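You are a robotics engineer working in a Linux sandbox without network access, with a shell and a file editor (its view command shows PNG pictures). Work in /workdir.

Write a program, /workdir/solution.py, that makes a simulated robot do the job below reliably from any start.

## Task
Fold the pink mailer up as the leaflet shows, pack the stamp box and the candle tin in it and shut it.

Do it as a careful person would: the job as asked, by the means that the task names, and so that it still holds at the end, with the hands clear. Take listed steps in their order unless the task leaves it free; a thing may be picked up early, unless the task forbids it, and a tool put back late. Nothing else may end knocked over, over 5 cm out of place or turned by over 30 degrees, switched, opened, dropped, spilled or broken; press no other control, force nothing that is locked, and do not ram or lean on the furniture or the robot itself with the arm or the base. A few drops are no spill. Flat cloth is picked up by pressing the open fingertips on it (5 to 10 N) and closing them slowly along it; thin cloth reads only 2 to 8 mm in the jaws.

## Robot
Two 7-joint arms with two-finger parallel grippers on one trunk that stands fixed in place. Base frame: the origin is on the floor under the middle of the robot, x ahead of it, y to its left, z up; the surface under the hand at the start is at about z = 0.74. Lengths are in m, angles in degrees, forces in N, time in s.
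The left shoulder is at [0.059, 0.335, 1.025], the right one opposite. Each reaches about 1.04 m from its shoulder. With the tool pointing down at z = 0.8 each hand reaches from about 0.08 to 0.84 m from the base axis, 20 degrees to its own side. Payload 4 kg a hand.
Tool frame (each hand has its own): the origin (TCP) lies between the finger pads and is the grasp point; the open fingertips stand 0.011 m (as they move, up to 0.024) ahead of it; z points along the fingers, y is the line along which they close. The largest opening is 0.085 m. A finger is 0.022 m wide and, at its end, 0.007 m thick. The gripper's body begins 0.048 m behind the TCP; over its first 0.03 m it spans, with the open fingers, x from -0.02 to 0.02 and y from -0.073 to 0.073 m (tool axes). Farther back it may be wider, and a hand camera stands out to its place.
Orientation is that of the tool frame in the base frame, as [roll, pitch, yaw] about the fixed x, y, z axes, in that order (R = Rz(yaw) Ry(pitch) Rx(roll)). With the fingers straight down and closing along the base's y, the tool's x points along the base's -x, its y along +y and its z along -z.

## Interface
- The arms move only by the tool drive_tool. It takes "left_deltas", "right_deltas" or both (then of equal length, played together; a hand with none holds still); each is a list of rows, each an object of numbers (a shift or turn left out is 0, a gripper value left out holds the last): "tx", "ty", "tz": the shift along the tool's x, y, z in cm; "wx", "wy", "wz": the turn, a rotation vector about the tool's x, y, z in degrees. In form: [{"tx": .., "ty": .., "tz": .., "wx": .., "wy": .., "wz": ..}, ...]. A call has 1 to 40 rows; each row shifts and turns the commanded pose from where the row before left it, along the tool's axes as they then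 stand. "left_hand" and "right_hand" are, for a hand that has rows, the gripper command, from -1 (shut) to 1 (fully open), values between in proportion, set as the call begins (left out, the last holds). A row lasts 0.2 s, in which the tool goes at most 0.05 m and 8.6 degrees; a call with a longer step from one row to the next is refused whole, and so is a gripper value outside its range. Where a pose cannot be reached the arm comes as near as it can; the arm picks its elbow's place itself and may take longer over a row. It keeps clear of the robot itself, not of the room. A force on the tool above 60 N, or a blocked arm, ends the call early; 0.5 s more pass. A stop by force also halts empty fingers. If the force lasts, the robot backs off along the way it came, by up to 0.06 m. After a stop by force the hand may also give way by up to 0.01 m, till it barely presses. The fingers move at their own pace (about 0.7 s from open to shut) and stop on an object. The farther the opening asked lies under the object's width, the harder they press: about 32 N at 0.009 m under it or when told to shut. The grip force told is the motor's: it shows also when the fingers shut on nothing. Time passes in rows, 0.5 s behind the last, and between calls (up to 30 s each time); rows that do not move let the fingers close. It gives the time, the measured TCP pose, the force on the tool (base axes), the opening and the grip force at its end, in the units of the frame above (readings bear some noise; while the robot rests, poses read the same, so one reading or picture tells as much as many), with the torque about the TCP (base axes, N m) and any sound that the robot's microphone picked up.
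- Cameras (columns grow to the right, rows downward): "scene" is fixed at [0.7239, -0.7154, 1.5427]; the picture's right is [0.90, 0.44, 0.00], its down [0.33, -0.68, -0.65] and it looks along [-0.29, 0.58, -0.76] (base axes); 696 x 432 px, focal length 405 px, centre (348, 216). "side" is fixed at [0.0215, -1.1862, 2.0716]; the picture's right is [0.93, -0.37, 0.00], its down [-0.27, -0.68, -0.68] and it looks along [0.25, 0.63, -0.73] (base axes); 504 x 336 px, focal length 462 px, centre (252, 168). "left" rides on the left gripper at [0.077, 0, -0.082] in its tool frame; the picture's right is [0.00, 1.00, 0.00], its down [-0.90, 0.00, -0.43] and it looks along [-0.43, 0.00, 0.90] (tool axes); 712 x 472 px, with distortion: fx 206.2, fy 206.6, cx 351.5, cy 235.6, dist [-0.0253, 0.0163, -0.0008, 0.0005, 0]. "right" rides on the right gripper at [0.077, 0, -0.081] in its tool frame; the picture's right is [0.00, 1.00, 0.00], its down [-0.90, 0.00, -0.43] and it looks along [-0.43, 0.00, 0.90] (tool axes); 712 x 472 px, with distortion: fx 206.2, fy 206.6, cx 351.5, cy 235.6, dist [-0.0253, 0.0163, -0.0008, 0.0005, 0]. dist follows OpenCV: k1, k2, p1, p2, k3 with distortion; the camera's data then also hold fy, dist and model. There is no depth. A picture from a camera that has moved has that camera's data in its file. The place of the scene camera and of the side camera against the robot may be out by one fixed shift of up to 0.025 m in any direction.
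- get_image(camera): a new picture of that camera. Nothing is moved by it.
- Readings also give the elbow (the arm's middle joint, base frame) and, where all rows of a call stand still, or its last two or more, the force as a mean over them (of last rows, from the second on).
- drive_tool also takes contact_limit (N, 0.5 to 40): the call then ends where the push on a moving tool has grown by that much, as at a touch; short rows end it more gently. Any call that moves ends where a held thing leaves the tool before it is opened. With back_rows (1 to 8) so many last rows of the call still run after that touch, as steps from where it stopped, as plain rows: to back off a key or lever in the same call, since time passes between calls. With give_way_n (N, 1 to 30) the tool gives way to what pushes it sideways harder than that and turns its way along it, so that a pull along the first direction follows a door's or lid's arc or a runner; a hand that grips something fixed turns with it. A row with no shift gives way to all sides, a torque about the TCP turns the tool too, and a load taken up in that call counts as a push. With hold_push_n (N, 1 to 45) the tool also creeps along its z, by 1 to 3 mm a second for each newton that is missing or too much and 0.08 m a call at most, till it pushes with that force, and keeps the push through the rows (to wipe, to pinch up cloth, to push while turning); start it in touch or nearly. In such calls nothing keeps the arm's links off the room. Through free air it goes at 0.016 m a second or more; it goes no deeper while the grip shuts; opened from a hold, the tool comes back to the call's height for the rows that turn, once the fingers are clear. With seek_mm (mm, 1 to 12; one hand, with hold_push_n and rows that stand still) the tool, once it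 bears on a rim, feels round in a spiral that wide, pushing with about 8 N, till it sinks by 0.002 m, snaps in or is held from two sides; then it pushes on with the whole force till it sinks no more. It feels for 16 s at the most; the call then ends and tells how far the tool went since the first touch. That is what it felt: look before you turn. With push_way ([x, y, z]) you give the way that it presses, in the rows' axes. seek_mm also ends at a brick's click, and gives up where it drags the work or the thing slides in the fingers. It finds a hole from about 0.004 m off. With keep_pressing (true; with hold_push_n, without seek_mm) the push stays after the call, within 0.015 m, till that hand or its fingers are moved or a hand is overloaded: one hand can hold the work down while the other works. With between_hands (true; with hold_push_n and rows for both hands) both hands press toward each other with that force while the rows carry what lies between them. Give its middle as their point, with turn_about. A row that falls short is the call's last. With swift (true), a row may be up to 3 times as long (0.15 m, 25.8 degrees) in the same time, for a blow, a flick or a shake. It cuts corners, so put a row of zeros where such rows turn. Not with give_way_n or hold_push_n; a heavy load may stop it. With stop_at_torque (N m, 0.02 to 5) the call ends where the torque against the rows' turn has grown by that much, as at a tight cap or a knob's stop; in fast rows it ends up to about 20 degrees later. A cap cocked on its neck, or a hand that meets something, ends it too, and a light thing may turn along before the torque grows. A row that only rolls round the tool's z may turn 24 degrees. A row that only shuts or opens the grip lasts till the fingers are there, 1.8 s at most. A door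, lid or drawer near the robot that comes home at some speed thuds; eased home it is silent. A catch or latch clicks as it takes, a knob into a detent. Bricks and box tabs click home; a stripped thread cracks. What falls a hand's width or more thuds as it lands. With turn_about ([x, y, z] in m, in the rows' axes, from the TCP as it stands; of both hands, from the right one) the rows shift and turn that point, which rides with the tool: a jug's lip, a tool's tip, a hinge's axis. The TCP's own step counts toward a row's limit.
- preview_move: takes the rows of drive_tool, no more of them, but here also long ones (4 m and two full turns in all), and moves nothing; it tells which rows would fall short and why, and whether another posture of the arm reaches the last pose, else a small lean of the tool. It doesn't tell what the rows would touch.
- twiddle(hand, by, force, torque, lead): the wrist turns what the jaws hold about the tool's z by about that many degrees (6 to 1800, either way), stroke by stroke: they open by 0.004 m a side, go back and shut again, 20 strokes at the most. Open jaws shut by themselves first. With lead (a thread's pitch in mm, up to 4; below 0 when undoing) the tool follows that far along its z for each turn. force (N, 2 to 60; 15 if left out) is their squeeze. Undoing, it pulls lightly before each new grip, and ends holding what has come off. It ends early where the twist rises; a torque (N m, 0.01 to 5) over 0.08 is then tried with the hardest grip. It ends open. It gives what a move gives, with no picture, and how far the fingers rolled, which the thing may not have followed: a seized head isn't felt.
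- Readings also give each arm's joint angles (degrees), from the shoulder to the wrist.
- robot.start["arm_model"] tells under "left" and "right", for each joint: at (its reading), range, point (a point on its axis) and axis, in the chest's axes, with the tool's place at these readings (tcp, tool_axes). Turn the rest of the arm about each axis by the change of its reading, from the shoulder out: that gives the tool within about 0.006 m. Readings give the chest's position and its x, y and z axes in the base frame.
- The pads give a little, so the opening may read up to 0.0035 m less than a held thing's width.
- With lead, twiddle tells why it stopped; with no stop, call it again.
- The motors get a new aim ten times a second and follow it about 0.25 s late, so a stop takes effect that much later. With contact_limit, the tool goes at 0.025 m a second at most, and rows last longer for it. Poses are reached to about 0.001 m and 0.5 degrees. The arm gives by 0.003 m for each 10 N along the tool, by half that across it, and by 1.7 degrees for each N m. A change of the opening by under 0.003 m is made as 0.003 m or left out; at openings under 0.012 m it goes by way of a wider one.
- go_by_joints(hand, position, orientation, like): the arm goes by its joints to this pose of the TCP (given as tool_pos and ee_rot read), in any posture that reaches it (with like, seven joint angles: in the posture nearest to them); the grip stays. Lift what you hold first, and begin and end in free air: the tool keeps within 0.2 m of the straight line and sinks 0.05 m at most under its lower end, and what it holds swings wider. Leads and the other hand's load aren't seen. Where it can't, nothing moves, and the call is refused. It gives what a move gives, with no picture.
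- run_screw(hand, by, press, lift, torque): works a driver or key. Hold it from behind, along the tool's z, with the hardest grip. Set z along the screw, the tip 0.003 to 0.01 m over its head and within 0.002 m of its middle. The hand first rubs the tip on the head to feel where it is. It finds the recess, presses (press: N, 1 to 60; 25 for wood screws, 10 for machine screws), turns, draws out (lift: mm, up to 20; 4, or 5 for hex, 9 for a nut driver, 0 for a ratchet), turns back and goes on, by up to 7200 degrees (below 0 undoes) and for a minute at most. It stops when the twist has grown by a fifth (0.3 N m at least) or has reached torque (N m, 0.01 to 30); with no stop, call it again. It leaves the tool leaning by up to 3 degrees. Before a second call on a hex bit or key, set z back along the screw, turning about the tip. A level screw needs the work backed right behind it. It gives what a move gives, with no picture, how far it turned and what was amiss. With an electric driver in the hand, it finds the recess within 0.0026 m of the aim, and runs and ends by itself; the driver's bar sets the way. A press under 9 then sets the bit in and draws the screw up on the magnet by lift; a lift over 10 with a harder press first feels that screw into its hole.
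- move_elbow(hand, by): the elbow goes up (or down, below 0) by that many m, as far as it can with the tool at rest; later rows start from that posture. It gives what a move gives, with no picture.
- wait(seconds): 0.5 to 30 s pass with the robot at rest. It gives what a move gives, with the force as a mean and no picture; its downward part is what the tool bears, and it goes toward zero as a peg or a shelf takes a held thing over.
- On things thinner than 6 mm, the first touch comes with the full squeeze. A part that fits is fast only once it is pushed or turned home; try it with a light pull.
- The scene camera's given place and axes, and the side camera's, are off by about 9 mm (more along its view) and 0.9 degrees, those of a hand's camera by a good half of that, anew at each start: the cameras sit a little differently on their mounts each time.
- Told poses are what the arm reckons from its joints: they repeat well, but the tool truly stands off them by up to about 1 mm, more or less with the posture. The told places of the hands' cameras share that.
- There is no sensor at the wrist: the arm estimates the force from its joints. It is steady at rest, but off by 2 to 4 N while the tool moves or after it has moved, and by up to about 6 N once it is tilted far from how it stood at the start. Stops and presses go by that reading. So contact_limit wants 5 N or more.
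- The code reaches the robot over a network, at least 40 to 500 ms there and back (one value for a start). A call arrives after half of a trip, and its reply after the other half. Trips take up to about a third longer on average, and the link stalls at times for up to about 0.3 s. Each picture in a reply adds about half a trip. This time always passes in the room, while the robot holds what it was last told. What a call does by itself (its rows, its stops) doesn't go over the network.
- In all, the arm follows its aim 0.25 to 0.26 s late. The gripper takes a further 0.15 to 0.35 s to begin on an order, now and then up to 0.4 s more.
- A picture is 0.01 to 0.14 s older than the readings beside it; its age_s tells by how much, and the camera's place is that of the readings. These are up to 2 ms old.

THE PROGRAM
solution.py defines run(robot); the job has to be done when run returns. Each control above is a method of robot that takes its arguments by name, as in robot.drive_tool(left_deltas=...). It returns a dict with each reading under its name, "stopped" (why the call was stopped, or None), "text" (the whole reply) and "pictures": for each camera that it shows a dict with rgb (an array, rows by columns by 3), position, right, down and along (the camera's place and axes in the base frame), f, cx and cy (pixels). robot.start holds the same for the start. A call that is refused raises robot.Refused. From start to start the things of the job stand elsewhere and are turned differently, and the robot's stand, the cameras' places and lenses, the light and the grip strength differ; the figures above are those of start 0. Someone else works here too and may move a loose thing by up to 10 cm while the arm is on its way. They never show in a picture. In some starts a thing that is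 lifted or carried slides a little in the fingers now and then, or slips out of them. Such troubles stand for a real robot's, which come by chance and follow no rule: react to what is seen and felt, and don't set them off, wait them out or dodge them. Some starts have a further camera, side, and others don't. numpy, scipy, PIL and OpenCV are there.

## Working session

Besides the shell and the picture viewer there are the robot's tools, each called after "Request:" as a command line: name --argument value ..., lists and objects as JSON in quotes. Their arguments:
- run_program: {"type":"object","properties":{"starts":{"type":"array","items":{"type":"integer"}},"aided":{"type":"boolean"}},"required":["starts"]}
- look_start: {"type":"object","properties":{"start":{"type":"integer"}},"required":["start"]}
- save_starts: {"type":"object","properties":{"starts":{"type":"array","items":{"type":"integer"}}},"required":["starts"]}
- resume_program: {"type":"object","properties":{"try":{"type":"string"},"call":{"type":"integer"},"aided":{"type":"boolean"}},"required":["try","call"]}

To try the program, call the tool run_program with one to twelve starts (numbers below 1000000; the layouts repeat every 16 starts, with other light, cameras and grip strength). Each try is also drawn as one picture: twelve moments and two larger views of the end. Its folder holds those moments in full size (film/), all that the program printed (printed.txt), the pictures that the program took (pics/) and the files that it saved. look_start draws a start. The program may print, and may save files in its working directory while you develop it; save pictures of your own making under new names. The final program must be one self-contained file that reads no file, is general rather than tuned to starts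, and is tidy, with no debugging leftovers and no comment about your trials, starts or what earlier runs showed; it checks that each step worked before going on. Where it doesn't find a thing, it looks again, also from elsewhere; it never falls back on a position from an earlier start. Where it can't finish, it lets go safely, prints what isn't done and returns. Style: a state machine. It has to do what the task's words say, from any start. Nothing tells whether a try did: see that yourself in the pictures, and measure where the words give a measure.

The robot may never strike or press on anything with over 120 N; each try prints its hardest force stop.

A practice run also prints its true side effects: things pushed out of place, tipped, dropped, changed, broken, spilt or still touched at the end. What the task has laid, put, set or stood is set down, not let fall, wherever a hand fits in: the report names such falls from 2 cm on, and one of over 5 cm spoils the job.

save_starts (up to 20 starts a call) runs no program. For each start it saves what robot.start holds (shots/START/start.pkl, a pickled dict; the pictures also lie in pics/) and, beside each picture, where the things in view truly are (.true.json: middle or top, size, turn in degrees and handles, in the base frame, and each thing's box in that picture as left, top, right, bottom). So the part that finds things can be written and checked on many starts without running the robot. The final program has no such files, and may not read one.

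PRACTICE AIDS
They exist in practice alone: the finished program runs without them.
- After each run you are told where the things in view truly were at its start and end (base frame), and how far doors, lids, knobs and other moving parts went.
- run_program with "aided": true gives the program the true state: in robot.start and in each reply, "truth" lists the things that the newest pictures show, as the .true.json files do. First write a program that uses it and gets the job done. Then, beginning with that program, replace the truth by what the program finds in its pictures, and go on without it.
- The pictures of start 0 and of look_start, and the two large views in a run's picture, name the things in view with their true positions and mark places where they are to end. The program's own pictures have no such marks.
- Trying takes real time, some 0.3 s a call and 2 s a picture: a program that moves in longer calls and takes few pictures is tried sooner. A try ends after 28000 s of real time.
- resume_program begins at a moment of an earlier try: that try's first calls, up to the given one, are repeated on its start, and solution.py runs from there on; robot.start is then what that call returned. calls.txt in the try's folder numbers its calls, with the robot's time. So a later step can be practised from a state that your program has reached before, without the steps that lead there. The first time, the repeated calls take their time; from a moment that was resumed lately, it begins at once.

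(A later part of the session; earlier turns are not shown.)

```bash
cd /workdir; ls; wc -l src/* dev/hooks.py
```

```text
__pycache__
dev
pics
runs
shots
solution.py
src
start0
   69 src/a_head.py
  254 src/b_arms.py
  365 src/c_vision.py
  789 src/d_job.py
   98 dev/hooks.py
 1575 total
```

```bash
cd /workdir; cat src/a_head.py src/b_arms.py
```

```text
"""Fold the pink mailer, pack the stamp box and the candle tin, and shut the lid.

Lengths are in mm and angles in degrees.

Mailer axes: the origin is on the table under the middle of the floor, X runs to the right,
Y towards the lid and Z up.  The mailer is worked on with its lid away from the robot.

A hand pose is (x, y, z, heading, lean_x, lean_y): the middle between the fingertips, the
direction of the hand's camera side, and how far the wrist leans along x and y.  Each hand
reads x as "towards my own side", so one routine serves both sides of the mailer.
"""
from collections import namedtuple
from functools import partial

import cv2
import numpy as np
from scipy.spatial.transform import Rotation

UP = np.array([0.0, 0.0, 1.0])
NOMINAL_TABLE_Z = 740.0
SQUARE_YAW = -90.0      # yaw of the mailer's X in the base frame when its lid points away


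class Trouble(Exception):
    """A step did not go as planned."""


def sind(angle):
    return np.sin(np.radians(angle))


def cosd(angle):
    return np.cos(np.radians(angle))


def wrap(angle, period=360.0):
    return (angle + period / 2) % period - period / 2


def rot_x(angle):
    c, s = cosd(angle), sind(angle)
    return np.array([[1, 0, 0], [0, c, -s], [0, s, c]])


def rot_y(angle):
    c, s = cosd(angle), sind(angle)
    return np.array([[c, 0, s], [0, 1, 0], [-s, 0, c]])


def rot_z(angle):
    c, s = cosd(angle), sind(angle)
    return np.array([[c, -s, 0], [s, c, 0], [0, 0, 1]])


class Frame:
    """Upright axes that stand somewhere on the table."""

    def __init__(self, x, y, z, yaw):
        self.origin = np.array([x, y, z], float)
        self.yaw = yaw
        self.axes = rot_z(yaw)

    def to_base(self, points):
        return self.origin + np.asarray(points, float) @ self.axes.T

    def from_base(self, points):
        return (np.asarray(points, float) - self.origin) @ self.axes


# ---------------------------------------------------------------------------- the arms

FINGERS_DOWN = np.diag([1.0, -1.0, -1.0])
FULL_OPENING = 85.0
FINGER_HALF_WIDTH = 11.0
FINGER_THICKNESS = 6.5
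WRIST_TO_TCP = 290.0
SHOULDER = np.array([59.0, 335.0])
ARM_STIFFNESS = 1.9     # N per mm


def tool_axes(heading, lean_x, lean_y):
    return rot_y(lean_x) @ rot_x(-lean_y) @ rot_z(heading) @ FINGERS_DOWN


def tip_ahead(opening):
    """How far the fingertips stand ahead of the TCP; they swing forward as they close."""
    return np.sqrt(57.5 ** 2 - (opening / 2 - 5.5) ** 2) - 33.0


def delta_row(start, end):
    shift = start[1].T @ (end[0] - start[0]) / 10
    turn = Rotation.from_matrix(start[1].T @ end[1]).as_rotvec(degrees=True)
    return dict(zip(("tx", "ty", "tz", "wx", "wy", "wz"), np.r_[shift, turn].round(6).tolist()))


def shifted(pose, *change):
    """The pose with its first few numbers changed by these amounts."""
    return np.asarray(pose, float) + np.pad(change, (0, 6 - len(change)))


class Rig:
    """The robot, its latest readings, and the frame in which hand poses are given."""

    def __init__(self, robot):
        self.robot = robot
        self.reading = robot.start
        self.clicks = 0
        self.frame = Frame(0, 0, NOMINAL_TABLE_Z, SQUARE_YAW)
        self.right, self.left = Hand(self, "right", 1), Hand(self, "left", -1)
        self.hands = (self.right, self.left)

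    def other(self, hand):
        return self.left if hand is self.right else self.right

    def call(self, control, **arguments):
        try:
            self.reading = getattr(self.robot, control)(**arguments)
        except self.robot.Refused as refusal:
            raise Trouble(f"{control} was refused: {refusal}") from None
        self.clicks += "heard: click" in self.reading["text"]
        return self.reading

    def wait(self, seconds):
        self.call("wait", seconds=seconds)

    def move(self, paths, step=45.0, opening=None, free=False, loaded=False, **options):
        """Take one or both hands through their poses; tell whether a contact ended it.

        step is the longest row.  free says that the path ends in free air, where the
        measured pose is a better starting point for the next rows than the commanded one.
        loaded says that the arm is sprung against something, so that it need not arrive.
        """
        grips = {}
        if opening is not None:
            for hand in paths:
                hand.opening = opening
                grips[hand.name + "_hand"] = 2 * opening / FULL_OPENING - 1
        route = self.interpolate(paths, step)
        done = 0
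        stop = None
        while done < len(route) and not stop:
            part = route[done:done + 40]
            rows = {hand.name + "_deltas": hand.rows_through([leg[hand] for leg in part])
                    for hand in paths}
            stop = self.call("drive_tool", **rows, **grips, **options)["stopped"]
            done += len(part)
            if stop:
                for hand in paths:
                    hand.resync()
            if stop and "left the tool" in stop and not any(hand.load for hand in paths):
                done += int(stop.split("row ")[1].split()[0]) - len(part)
                stop = None
        if stop and ("contact_limit" not in options or "left the tool" in stop):
            raise Trouble(stop)
        if loaded or "hold_push_n" in options:
            for hand in paths:
                hand.resync()
        elif not stop:
            self.check_arrival({hand: path[-1:] for hand, path in paths.items()}, free)
        return bool(stop)

    def check_arrival(self, goals, free):
        """In free air a small miss is made good; a miss that stays is trouble."""
        if free and any(hand.misses(4, 2) for hand in goals):
            for hand in goals:
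                hand.resync()
            self.move(goals, 20)
        limits = (8, 4) if free else (25, 8)
        for hand in goals:
            if hand.misses(*limits):
                hand.resync()
                raise Trouble(f"the {hand.name} hand fell short of its pose")
            if free:
                hand.resync(0.7)

    @staticmethod
    def interpolate(paths, step):
        route = []
        here = {hand: hand.pose() for hand in paths}
        for goals in zip(*paths.values()):
            goals = {hand: np.asarray(goal, float) for hand, goal in zip(paths, goals)}
            moves = [goals[hand] - here[hand] for hand in paths]
            count = int(np.ceil(max(1, *(np.linalg.norm(move[:3]) / step for move in moves),
                                    *(np.linalg.norm(move[3:]) / 8 for move in moves))))
            for row in range(1, count + 1):
                route.append({hand: here[hand] + move * row / count
                              for hand, move in zip(paths, moves)})
            here = goals
        return route


class Hand:
    """One arm with its gripper, moved in its own mirrored view of the rig's frame."""

    def __init__(self, rig, name, side):
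        self.rig, self.name, self.side = rig, name, side
        self.mirror = np.array([side, 1.0, 1.0])
        self.opening = self.width
        self.load = None
        self.holding = False
        self.aim = self.measured()

    def read(self, what):
        return np.array(self.rig.reading[f"{self.name}_{what}"], float)

    @property
    def width(self):
        return float(self.read("width")) * 1000

    @property
    def force(self):
        return self.read("ft_force") @ self.rig.frame.axes * self.mirror

    @property
    def tip(self):
        tcp, axes = self.measured()
        return self.from_base(tcp + axes[:, 2] * tip_ahead(self.opening))

    def from_base(self, point):
        return self.rig.frame.from_base(point) * self.mirror

    def measured(self):
        axes = Rotation.from_euler("xyz", self.read("ee_rot"), degrees=True).as_matrix()
        return self.read("tool_pos") * 1000, axes

    def to_base(self, pose):
        x, y, z, heading, lean_x, lean_y = pose
        if self.side < 0:
            x, heading, lean_x = -x, 180 - heading, -lean_x
        axes = self.rig.frame.axes @ tool_axes(heading, lean_x, lean_y)
        return self.rig.frame.to_base((x, y, z)) - axes[:, 2] * tip_ahead(self.opening), axes

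    def pose(self):
        """The commanded pose, its heading wound as far as the wrist joints are."""
        tcp, axes = self.aim
        local = self.rig.frame.axes.T @ axes
        up, camera = -local[:, 2] * self.mirror, local[:, 0] * self.mirror
        lean_x = np.degrees(np.arctan2(up[0], up[2]))
        lean_y = np.degrees(np.arcsin(up[1]))
        camera = (rot_y(lean_x) @ rot_x(-lean_y)).T @ camera
        joints = self.read("joint angles")
        wound = 110 + joints[6] + joints[4] * cosd(joints[5])
        heading = wound + wrap(np.degrees(np.arctan2(camera[1], camera[0])) - wound)
        return np.r_[self.from_base(tcp + axes[:, 2] * tip_ahead(self.opening)),
                     heading, lean_x, lean_y]

    def stretch(self, pose):
        """How far out from the shoulder the wrist stands in this pose."""
        tcp, axes = self.to_base(pose)
        return np.linalg.norm((tcp - axes[:, 2] * WRIST_TO_TCP)[:2] - SHOULDER * [1, -self.side])

    def rows_through(self, poses):
        aims = [self.aim] + [self.to_base(pose) for pose in poses]
        self.aim = aims[-1]
        return [delta_row(*pair) for pair in zip(aims, aims[1:])]

    def miss(self):
        tcp, axes = self.measured()
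        return tcp - self.aim[0], Rotation.from_matrix(self.aim[1].T @ axes).as_rotvec()

    def misses(self, distance, angle):
        shift, twist = map(np.linalg.norm, self.miss())
        return shift > distance or twist > np.radians(angle)

    def resync(self, share=1.0):
        """Take the measured pose, or this share of the way to it, for the commanded one."""
        shift, twist = self.miss()
        self.aim = (self.aim[0] + share * shift,
                    self.aim[1] @ Rotation.from_rotvec(share * twist).as_matrix())

    def move(self, *path, **options):
        return self.rig.move({self: path}, **options)

    def glide(self, *path, **options):
        return self.move(*path, free=True, **options)

    def stay(self, rows=4, **options):
        self.move(*[self.pose()] * rows, **options)

    def grip(self, opening):
        self.stay(5, opening=opening)

    def rise(self, height):
        if self.pose()[2] < height - 5:
            self.glide(shifted(self.pose(), 0, 0, height - self.pose()[2]))

    def touch_down(self, lowest, limit=6, step=2.0):
        """Sink until something is felt; tell whether it was."""
        pose = self.pose()
        return self.move(shifted(pose, 0, 0, lowest - pose[2]), step=step, contact_limit=limit)

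    def pushing(self, force, direction=-UP):
        """The options with which a move keeps up this push."""
        way = self.aim[1].T @ self.rig.frame.axes @ (self.mirror * direction)
        return dict(hold_push_n=force, push_way=way.tolist())

    def yield_to(self, force, **options):
        """Move as far as the arm has to for this force on the tool to vanish."""
        pose = self.pose()
        path = [shifted(pose, *(force / ARM_STIFFNESS * share)) for share in (0.4, 0.7, 1, 1)]
        self.move(*path, loaded=True, **options)

    def relax(self):
        for _ in range(3):
            if np.linalg.norm(self.force) < 5:
                break
            self.yield_to(0.8 * self.force)
        self.resync()

    def jump(self, pose):
        """Go by the joints, into the elbow-up posture that suits this heading."""
        heading = pose[3]
        like = [15 - 0.12 * heading, 20, -0.18 * heading, 110, 0.07 * heading, 55,
                -110 + 0.94 * heading]
        tcp, axes = self.to_base(pose)
        angles = Rotation.from_matrix(axes).as_euler("xyz", degrees=True)
        stop = self.rig.call("go_by_joints", hand=self.name, position=list(tcp / 1000),
                             orientation=list(angles), like=like)["stopped"]
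        self.resync()
        if stop:
            raise Trouble(stop)
```

```bash
cd /workdir; sed -n 1,420p src/d_job.py
```

```text
# ---------------------------------------------------------------------------- the job

SURVEY_POSES = ((330, 450, 280, 0, 0, 0), (170, 430, 250, 0, 25, 0), (130, 400, 250, 90, 0, 0),
                (220, 450, 200, 180, 0, 0), (130, 560, 250, 270, 0, -15))
HOME = (250, -40, 250)              # where a hand may turn, clear of the upright lid
INSIDE_LOOK = (40, -45, 250, 270, 0, 0)
# For each heading, the poses of a first look and those of a second one.
LOOKS = {0: ([(150, -30, 200, 0, 20, 0)], [(40, -60, 250, 0, 10, -10), (230, -70, 300, 0, 15, 0)]),
         270: ([(170, -70, 190, 270, 0, -15)], [INSIDE_LOOK, (190, 30, 300, 270, 0, 0)])}
ROBOT_CLEARANCE = 165.0             # card must not come nearer to the robot than this x
ITEM_CLEARANCE = 385.0              # items nearer to the middle line than this are put aside
EASY_STRETCH = 450.0                # nearer in, the wrist straightens and may flip over
MID_CARD = CARD / 2

# Where the finger stands while it folds an ear, for the back (1) and the front (-1):
# the ear's angle, the finger's distance from the crease, its leans and its heading.
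EAR_TRACKS = {1: ((-34, 39, 38, 14, -15), (0, 39, 38, 14, -15), (30, 38, 39, 6, -15),
                  (60, 37, 37, -6, -20), (90, 36, 30, -14, -30), (120, 36, 20, -18, -40),
                  (140, 36, 13, -19, -45), (165, 36, 8, -20, -45)),
              -1: ((-40, 37, 8, -18, 270), (0, 37, 10, -18, 270), (30, 37, 18, -15, 270),
                   (60, 36, 27, -12, 270), (90, 36, 32, -8, 270), (120, 36, 33, -3, 270),
                   (140, 36, 33, 3, 270), (165, 36, 33, 8, 270))}


class Section:
    """Poses in an upright plane across a crease; r runs outward from the floor's middle."""

    def __init__(self, outward, offset, heading):
        self.outward = np.array([*outward, 0.0])
        self.offset = np.array([*offset, 0.0])
        self.heading = heading

    def at(self, r, z, lean=0.0, face=0.0):
        """The pose that brings the finger face this far outward of the tips' middle to (r, z)."""
        tip = self.offset + self.outward * (r - face * cosd(lean)) + UP * (z + face * sind(lean))
        return np.r_[tip, self.heading, self.outward[:2] * lean]


def behind_wall(section, angle, lean=0.0, gap=0.0):
    """The closed fingers against the outside of the front or the back wall."""
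    radius, out = WALL - 11, MID_CARD + gap
    return section.at(FLOOR_Y + radius * cosd(angle) + out * sind(angle),
                      MID_CARD + radius * sind(angle) - out * cosd(angle), lean, -FINGER_HALF_WIDTH)


def behind_ear(end, angle):
    """The closed fingers low against the outside of an ear."""
    angles, *columns = np.transpose(EAR_TRACKS[end])
    radius, lean_x, lean_y, heading = (np.interp(angle, angles, column) for column in columns)
    normal = np.array([sind(angle), end * cosd(angle), 0]) @ tool_axes(heading, lean_x, lean_y)
    gap = MID_CARD + np.abs(normal[:2]) @ (FINGER_HALF_WIDTH, FINGER_THICKNESS)
    bearing = angle - np.degrees(np.arcsin(gap / radius))
    return np.array([EAR_X + radius * cosd(bearing), end * (FLOOR_Y - radius * sind(bearing)), 12,
                     heading, lean_x, lean_y])


def on_lid(angle, radius):
    """Y and Z of a point on the outside of the lid, while the back wall stands."""
    return np.array([FLOOR_Y + 0.5 - radius * sind(angle) + MID_CARD * cosd(angle),
                     WALL + MID_CARD + radius * cosd(angle) + MID_CARD * sind(angle)])


def astride_lid(lid, flap, tilt, opening):
    """One open finger on the lid and the other on the flap, which it keeps tucked under."""
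    def direction(angle):
        return np.array([cosd(angle), sind(angle)])

    crease = on_lid(lid, LID) - MID_CARD * direction(lid)
    span = opening * direction(tilt) - MID_CARD * (direction(lid) - direction(lid + flap))
    _, along = np.linalg.solve(np.c_[direction(lid - 90), -direction(lid + flap + 90)], span)
    front = crease + along * direction(lid + flap + 90) + MID_CARD * direction(lid + flap)
    return np.r_[0, front + direction(tilt) * opening / 2, 0, 0, -tilt]


def rear_finger_on_lid(lid, tilt, opening):
    middle = on_lid(lid, 66) - opening / 2 * np.array([cosd(tilt), sind(tilt)])
    return np.r_[0, middle, 0, 0, -tilt]


class Job:
    """What is known of the scene, and the moves of the job."""

    def __init__(self, robot):
        self.rig = Rig(robot)
        self.right, self.left = self.hands = self.rig.hands
        self.mounts = {hand: dict.fromkeys(range(6), 0.0) for hand in self.hands}
        self.mailer = Thing("mailer", mailer_panels(), "pink", MID_CARD, CARD)
        self.stamp = Thing("stamp box", stamp_panels(), "pale", STAMP_HEIGHT, creases=-90.0)
        self.tin = Thing("candle tin", tin_panels(), "pale", TIN_HEIGHT)
        self.locked = set()
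        self.table_edge = self.obstacle = None

    # ------------------------------------------------------------------------ looking

    def view(self, hand):
        picture = self.rig.robot.get_image(camera=hand.name)["pictures"][hand.name]
        return View(picture, self.mounts[hand])

    def survey(self):
        """Find everything, and learn from the flat blank how the two cameras are mounted."""
        mailer = self.mailer
        self.rig.frame = Frame(0, 0, NOMINAL_TABLE_Z, SQUARE_YAW)
        views = [self.view(hand) for hand in self.hands]
        self.rig.move({hand: [hand.pose()] for hand in self.hands}, opening=0)
        for pose in SURVEY_POSES:
            for hand in self.hands:
                hand.jump(pose)
                views.append(self.view(hand))
        mailer.state.update(x=500.0, y=0.0, z=NOMINAL_TABLE_Z, yaw=0.0)
        search(mailer, views[:2] + views[4:8], 240, 12, np.arange(-180, 180, 6))
        place = dict(x=50, y=50, yaw=20)
        fit(mailer, views, place, (14, 10, 8))
        matched, in_sight = fit(mailer, views, dict(place, z=10), (12, 10, 6, 4, 3, 3),
                                self.mounts.values())
        if matched < max(500, 0.8 * in_sight):
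            for mount in self.mounts.values():
                mount.update(dict.fromkeys(mount, 0.0))
            raise Trouble("the flat mailer was not found")
        for item in (self.stamp, self.tin):
            item.state.update(x=500.0, y=0.0, z=mailer["z"])
            if not locate_item(item, views, 680):
                raise Trouble(f"the {item.name} was not found")
        self.table_edge, self.obstacle = measure_table(views, mailer["z"], (self.stamp, self.tin))
        self.face_mailer()

    def face_mailer(self):
        """Give hand poses in the mailer's axes, or square to the robot while it lies askew."""
        mailer = self.mailer
        mailer.state["yaw"] = SQUARE_YAW + wrap(mailer["yaw"] - SQUARE_YAW)
        askew = abs(mailer["yaw"] - SQUARE_YAW) > 20
        self.rig.frame = Frame(mailer["x"], mailer["y"], mailer["z"],
                               SQUARE_YAW if askew else mailer["yaw"])

    def locate_mailer(self, views, creases):
        mailer = self.mailer
        spreads = {crease: 6 for crease in mailer.creases
                   if crease not in self.locked and "top" not in crease}
        spreads.update(x=20, y=20, yaw=8)
        expected = dict(mailer.state)
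        for far in (False, True):
            if far:
                search(mailer, views, 140, 7, np.arange(-45, 46, 5))
            for reaches in ((10, 6, 4), (6, 4, 3, 3)):
                for crease in creases:
                    scan(mailer, views, crease, expected[crease])
                matched, in_sight = fit(mailer, views, spreads, reaches)
            if matched > max(50, 0.68 * in_sight):
                mailer.state.update({crease: max(mailer[crease], 0.0)
                                     for crease in mailer.creases if "wall" in crease})
                self.face_mailer()
                return True
            mailer.state.update(expected)
        return False

    def look(self, creases=(), as_hoped=lambda: True):
        """Find the mailer with the free hands; the named creases may stand at any angle.

        Unless it is seen as hoped, more pictures are taken from elsewhere before that is told.
        """
        views, expected = [], dict(self.mailer.state)
        for attempt in range(2):
            for hand in self.hands:
                if not hand.holding:
                    heading = 0 if hand.pose()[3] < 135 else 270
                    self.home(hand, heading)
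                    for pose in LOOKS[heading][attempt]:
                        hand.glide(pose, opening=0)
                        views.append(self.view(hand))
            self.mailer.state.update(expected)
            found = self.locate_mailer(views, creases)
            if found and as_hoped():
                return True
        if not found:
            raise Trouble("the mailer is not seen where it should be")
        return False

    def find_item(self, hand, item):
        """Look down on an item's last place, then from higher up and from all sides."""
        x, y, _ = hand.from_base(item.frame.origin)
        self.home(hand, 270)
        if x > 190:
            hand.glide((x, y + 25, 250, 270, 0, 0), (x, y + 25, 130, 270, 0, 0), opening=0)
            if locate_item(item, [self.view(hand)], 140):
                return
        views = []
        for pose in ((40, -45, 250, 270, 0, 0), (330, 0, 280, 270, 0, 0), (330, 0, 280, 0, 0, 0)):
            self.home(hand, pose[3])
            hand.glide(pose, opening=0)
            views.append(self.view(hand))
        if not locate_item(item, views, 400):
            raise Trouble(f"the {item.name} is not in sight")

    # ------------------------------------------------------------------------ holding

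    def home(self, hand, heading):
        """Draw a hand back from the mailer and turn its camera to this heading."""
        if abs(hand.pose()[3] - heading) < 2 and hand.pose()[2] > 180 and hand.read("joint angles")[5] > 0:
            return
        hand.rise(200)
        hand.glide((*HOME, hand.pose()[3], 0, 0))
        hand.jump((*HOME, heading, 0, 0))

    def hold(self, hand, pose, force, opening=0, pull=(0, 0)):
        """Pin the mailer to the table.  pull takes up in advance what the other hand will push."""
        if hand.holding:
            if np.abs(hand.tip[:2] - pose[:2]).max() < 8 and hand.force[2] > 0.6 * force:
                return
            self.let_go(hand)
        self.home(hand, pose[3])
        hand.glide(shifted(pose, 0, 0, 200 - pose[2]), shifted(pose, 0, 0, 50), opening=opening)
        if hand.touch_down(pose[2] + 12, 8, 5):
            raise Trouble("something lies where the mailer is to be held")
        hand.glide(shifted(pose, 0, 0, 10))
        free = hand.force
        hand.touch_down(pose[2] - 5)
        hand.holding = True
        hand.stay(**hand.pushing(force), keep_pressing=True)
        for _ in range(3):
            rest = (hand.force - free)[:2] + pull
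            if np.linalg.norm(rest) < 2.5:
                break
            hand.yield_to(rest, **hand.pushing(force), keep_pressing=True)
        self.look()
        if np.abs(hand.tip[:2] - pose[:2]).max() > 8:
            raise Trouble("the mailer moved before it was held")

    def hold_outer_wall(self, hand):
        self.hold(hand, (150, 0, 4, 0, 25, 0), HOLD_N, opening=HOLD_W)

    def hold_side(self, hand):
        """Pinch a finished side wall and press it down a little."""
        if hand.holding:
            return
        self.home(hand, 270)
        hand.glide((90, -37, 200, 270, 0, -25), (90, -37, 110, 270, 0, -25), opening=28)
        hand.glide((90, -15, 38, 270, 0, -25), step=25)
        hand.holding = True
        hand.grip(0)
        if not 6 < hand.width < 14:
            raise Trouble(f"the {hand.name} hand missed the side wall")
        hand.stay(**hand.pushing(12), keep_pressing=True)
        self.look()

    def let_go(self, hand):
        """Ease off, open the fingers if they pinch, and draw back along them."""
        hand.relax()
        hand.holding = False
        if hand.opening < 20 and hand.width > 1:
            hand.grip(28)
        _, _, _, heading, lean_x, lean_y = pose = hand.pose()
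        back = -tool_axes(heading, lean_x, lean_y)[:, 2]
        hand.glide(shifted(pose, *(UP * 20)), shifted(pose, *(UP * 20 + back * 70)), step=25)

    def let_go_of_mailer(self):
        for hand in self.hands:
            if hand.holding:
                self.let_go(hand)

    # ------------------------------------------------------------------------ making room

    def pick(self, hand, item, width, leans):
        """Grip an item from above with the easiest of these leans; gives the pose of the grip."""
        self.find_item(hand, item)
        for _ in range(3):
            x, y, _ = hand.from_base(item.frame.origin)
            turn = hand.side * (item["yaw"] - self.rig.frame.yaw) - 270
            turn = (turn + 155) % 180 - 155 if item is self.stamp else 0
            pose = min((np.r_[x, y, item.level / 2, 270 + turn, -lean * sind(turn), lean * cosd(turn)]
                        for lean in leans), key=lambda pose: abs(hand.stretch(pose) - EASY_STRETCH))
            hand.glide(shifted(pose, 0, 0, 120), shifted(pose, 0, 0, 50), opening=FULL_OPENING)
            if not locate_item(item, [self.view(hand)], 24):
                self.find_item(hand, item)
            elif np.abs(hand.from_base(item.frame.origin)[:2] - pose[:2]).max() < 5:
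                break
        else:
            raise Trouble(f"the {item.name} does not stay in its place")
        pose[:2] = hand.from_base(item.frame.origin)[:2]
        hand.glide(shifted(pose, 0, 0, 30), opening=width + 24)
        if hand.touch_down(pose[2], 8, 5):
            raise Trouble(f"the fingers came down on the {item.name}")
        hand.grip(width - 4)
        hand.opening = width
        if hand.read("grip_force") < 3:
            raise Trouble(f"the {item.name} was missed")
        hand.load = item
        return pose

    def unload(self, hand):
        """Note that the load has parted from the hand about where the fingers are."""
        state, hand.load = hand.load.state, None
        state["x"], state["y"], _ = self.rig.frame.to_base(hand.tip * hand.mirror)

    def set_down(self, hand, lowest, room):
        """Lower the load till it stands, open the fingers by room and lift them off."""
        hand.touch_down(lowest, 5, 3)
        self.unload(hand)
        hand.grip(hand.opening + room)
        hand.glide(shifted(hand.pose(), 0, -9, 110), step=25)

    def is_aside(self, item):
        return abs(item["y"]) > ITEM_CLEARANCE and 430 < item["x"] < 680

    def put_aside(self, item, width):
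        """Move an item out of the way of the blank and of the hands."""
        if self.is_aside(item):
            return
        hand = self.right if item["y"] < self.mailer["y"] else self.left
        pose = self.pick(hand, item, width, range(-15, 16, 5))
        spot = hand.from_base((500, -hand.side * (ITEM_CLEARANCE + 40), item["z"]))
        hand.move(shifted(pose, 0, 0, 12), np.r_[spot[:2], pose[2] + 12, pose[3:]], step=25)
        self.set_down(hand, pose[2] - 8, 20)
        self.find_item(hand, item)

    def free_span(self, turn):
        """Between which x the floor's middle may lie while the blank is turned by this much."""
        mailer = self.mailer
        rim = next(mailer.rims(mailer.frame.origin + UP * 500)) - mailer.frame.origin
        reach = np.array([rim @ rot_z(angle)[0] for angle in np.linspace(0, turn, 8)])
        return ROBOT_CLEARANCE - reach.min(), self.obstacle - 12 - reach.max()

    def drag(self, x, y):
        """One stroke with both hands pressed on the blank, towards lying square at (x, y)."""
        mailer, frame = self.mailer, self.rig.frame
        skew = mailer["yaw"] - SQUARE_YAW
        turn = np.clip(-skew, -50, 50)
        nearest, farthest = self.free_span(turn)
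        if abs(skew) > 8:
            x = min(max(x, nearest, self.table_edge + 125), farthest - 10)
            if mailer["x"] > farthest:
                turn = 0.0
        bearing = np.clip(skew, -25, 25)
        pivot, radius = ((0, 0, 0), 142) if bearing == skew else ((0, 15, 0), 108)
        pivot = mailer.frame.to_base(pivot) - mailer.frame.origin
        shift = np.array([x - mailer["x"], y - mailer["y"], 0])

        def pose(hand, share, height):
            share *= 1.15       # the card lags behind the fingers
            spoke = rot_z(SQUARE_YAW + bearing)[:, 0] * hand.side * radius
            point = mailer.frame.origin + shift * share + rot_z(turn * share) @ (pivot + spoke)
            heading = hand.side * (SQUARE_YAW + bearing + turn * share - frame.yaw)
            return np.r_[hand.from_base(point)[:2], height, heading,
                         22 * cosd(heading), 22 * sind(heading)]

        for hand in self.hands:
            self.home(hand, 0)
        self.rig.move({hand: [pose(hand, 0, 190), pose(hand, 0, 45)] for hand in self.hands},
                      opening=0, free=True)
        if self.rig.move({hand: [pose(hand, 0, 12)] for hand in self.hands}, 5, contact_limit=8):
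            raise Trouble("something lies where the blank is to be pressed")
        self.rig.move({hand: [hand.pose()] * 4 for hand in self.hands}, hold_push_n=12)
        paths = {hand: [pose(hand, share, hand.tip[2]) for share in np.linspace(0.2, 1, 5)]
                 for hand in self.hands}
        self.rig.move(paths, 8, hold_push_n=12)
        self.rig.move({hand: [shifted(hand.pose(), 0, 0, 100)] for hand in self.hands}, free=True)
        mailer.state.update(x=x, y=y, yaw=mailer["yaw"] + turn)

    def station(self, name):
        """Where the mailer has to lie so that the hands reach it and find table beside it."""
        edge, far = self.table_edge, self.obstacle
        return {"front": (min(edge + 160, far - 285), 0.0),
                "lid": (max(min(far - 360, 405), edge + 50), -40.0),
                "box": (np.clip(490, edge + 70, far - 190), 0.0)}[name]

    def lies_at(self, station, slack=1.0):
        mailer, (x, y) = self.mailer, self.station(station)
        return (abs(mailer["x"] - x) < 8 * slack and abs(mailer["y"] - y) < 20 * slack
                and abs(mailer["yaw"] - SQUARE_YAW) < 2.5 * slack)

    def bring_to(self, station, slack=0.0):
        """Drag the blank to a station unless it lies there within this much slack."""
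        if self.lies_at(station, slack):
            return
        self.let_go_of_mailer()
        for _ in range(8):
            self.look()
            if self.lies_at(station):
                return
            self.drag(*self.station(station))
        raise Trouble("the blank does not follow the fingers")

    # ------------------------------------------------------------------------ folding

    def has_folded(self, creases):
        """Look at these creases, each given with its least and its usual angle."""
        mailer = self.mailer
        mailer.state.update({crease: float(usual) for crease, (_, usual) in creases.items()})
        return self.look(creases, lambda: all(mailer[crease] >= least
                                              for crease, (least, _) in creases.items()))

    def has_latched(self, hand):
        """The tab has clicked into its slot, and the side wall stays upright."""
        outer, top, inner, *ears = (f"{hand.name} {part}" for part in (
            "outer wall", "wall top", "inner wall", "front ear", "back ear"))
        self.mailer.state[top] = 90.0
        if not (self.has_folded({outer: (82, 90), inner: (70, 90)}) and self.rig.clicks):
            self.mailer.state[top] = 0.0
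            return False
        self.locked.update((outer, top, inner, *ears))
        self.mailer.state.update(dict.fromkeys(self.locked, 90.0))
        return True

    def lift_edge(self, hand, section, crease, length, force, top):
        """Raise a flat panel by pushing the side of the closed fingers against its cut edge.

        The fingers soon creep off an edge that lay quite flat.  So the panel is first lifted
        a little and let go: what stays of that bend gives them a good hold the next time.
        """
        def at(r, z):
            return section.at(r, z, -2, -FINGER_HALF_WIDTH)

        def arc(angle, gap=0, below=0):
            return at(pivot + (length + gap) * cosd(angle), table + (length + gap) * sind(angle) - below)

        def reached():
            return hand.tip @ section.outward - FINGER_HALF_WIDTH

        self.home(hand, section.heading)
        edge, lifts = crease + length, 0
        hand.glide(at(edge + 7, 200), at(edge + 7, 80), opening=0)
        for _ in range(6):
```

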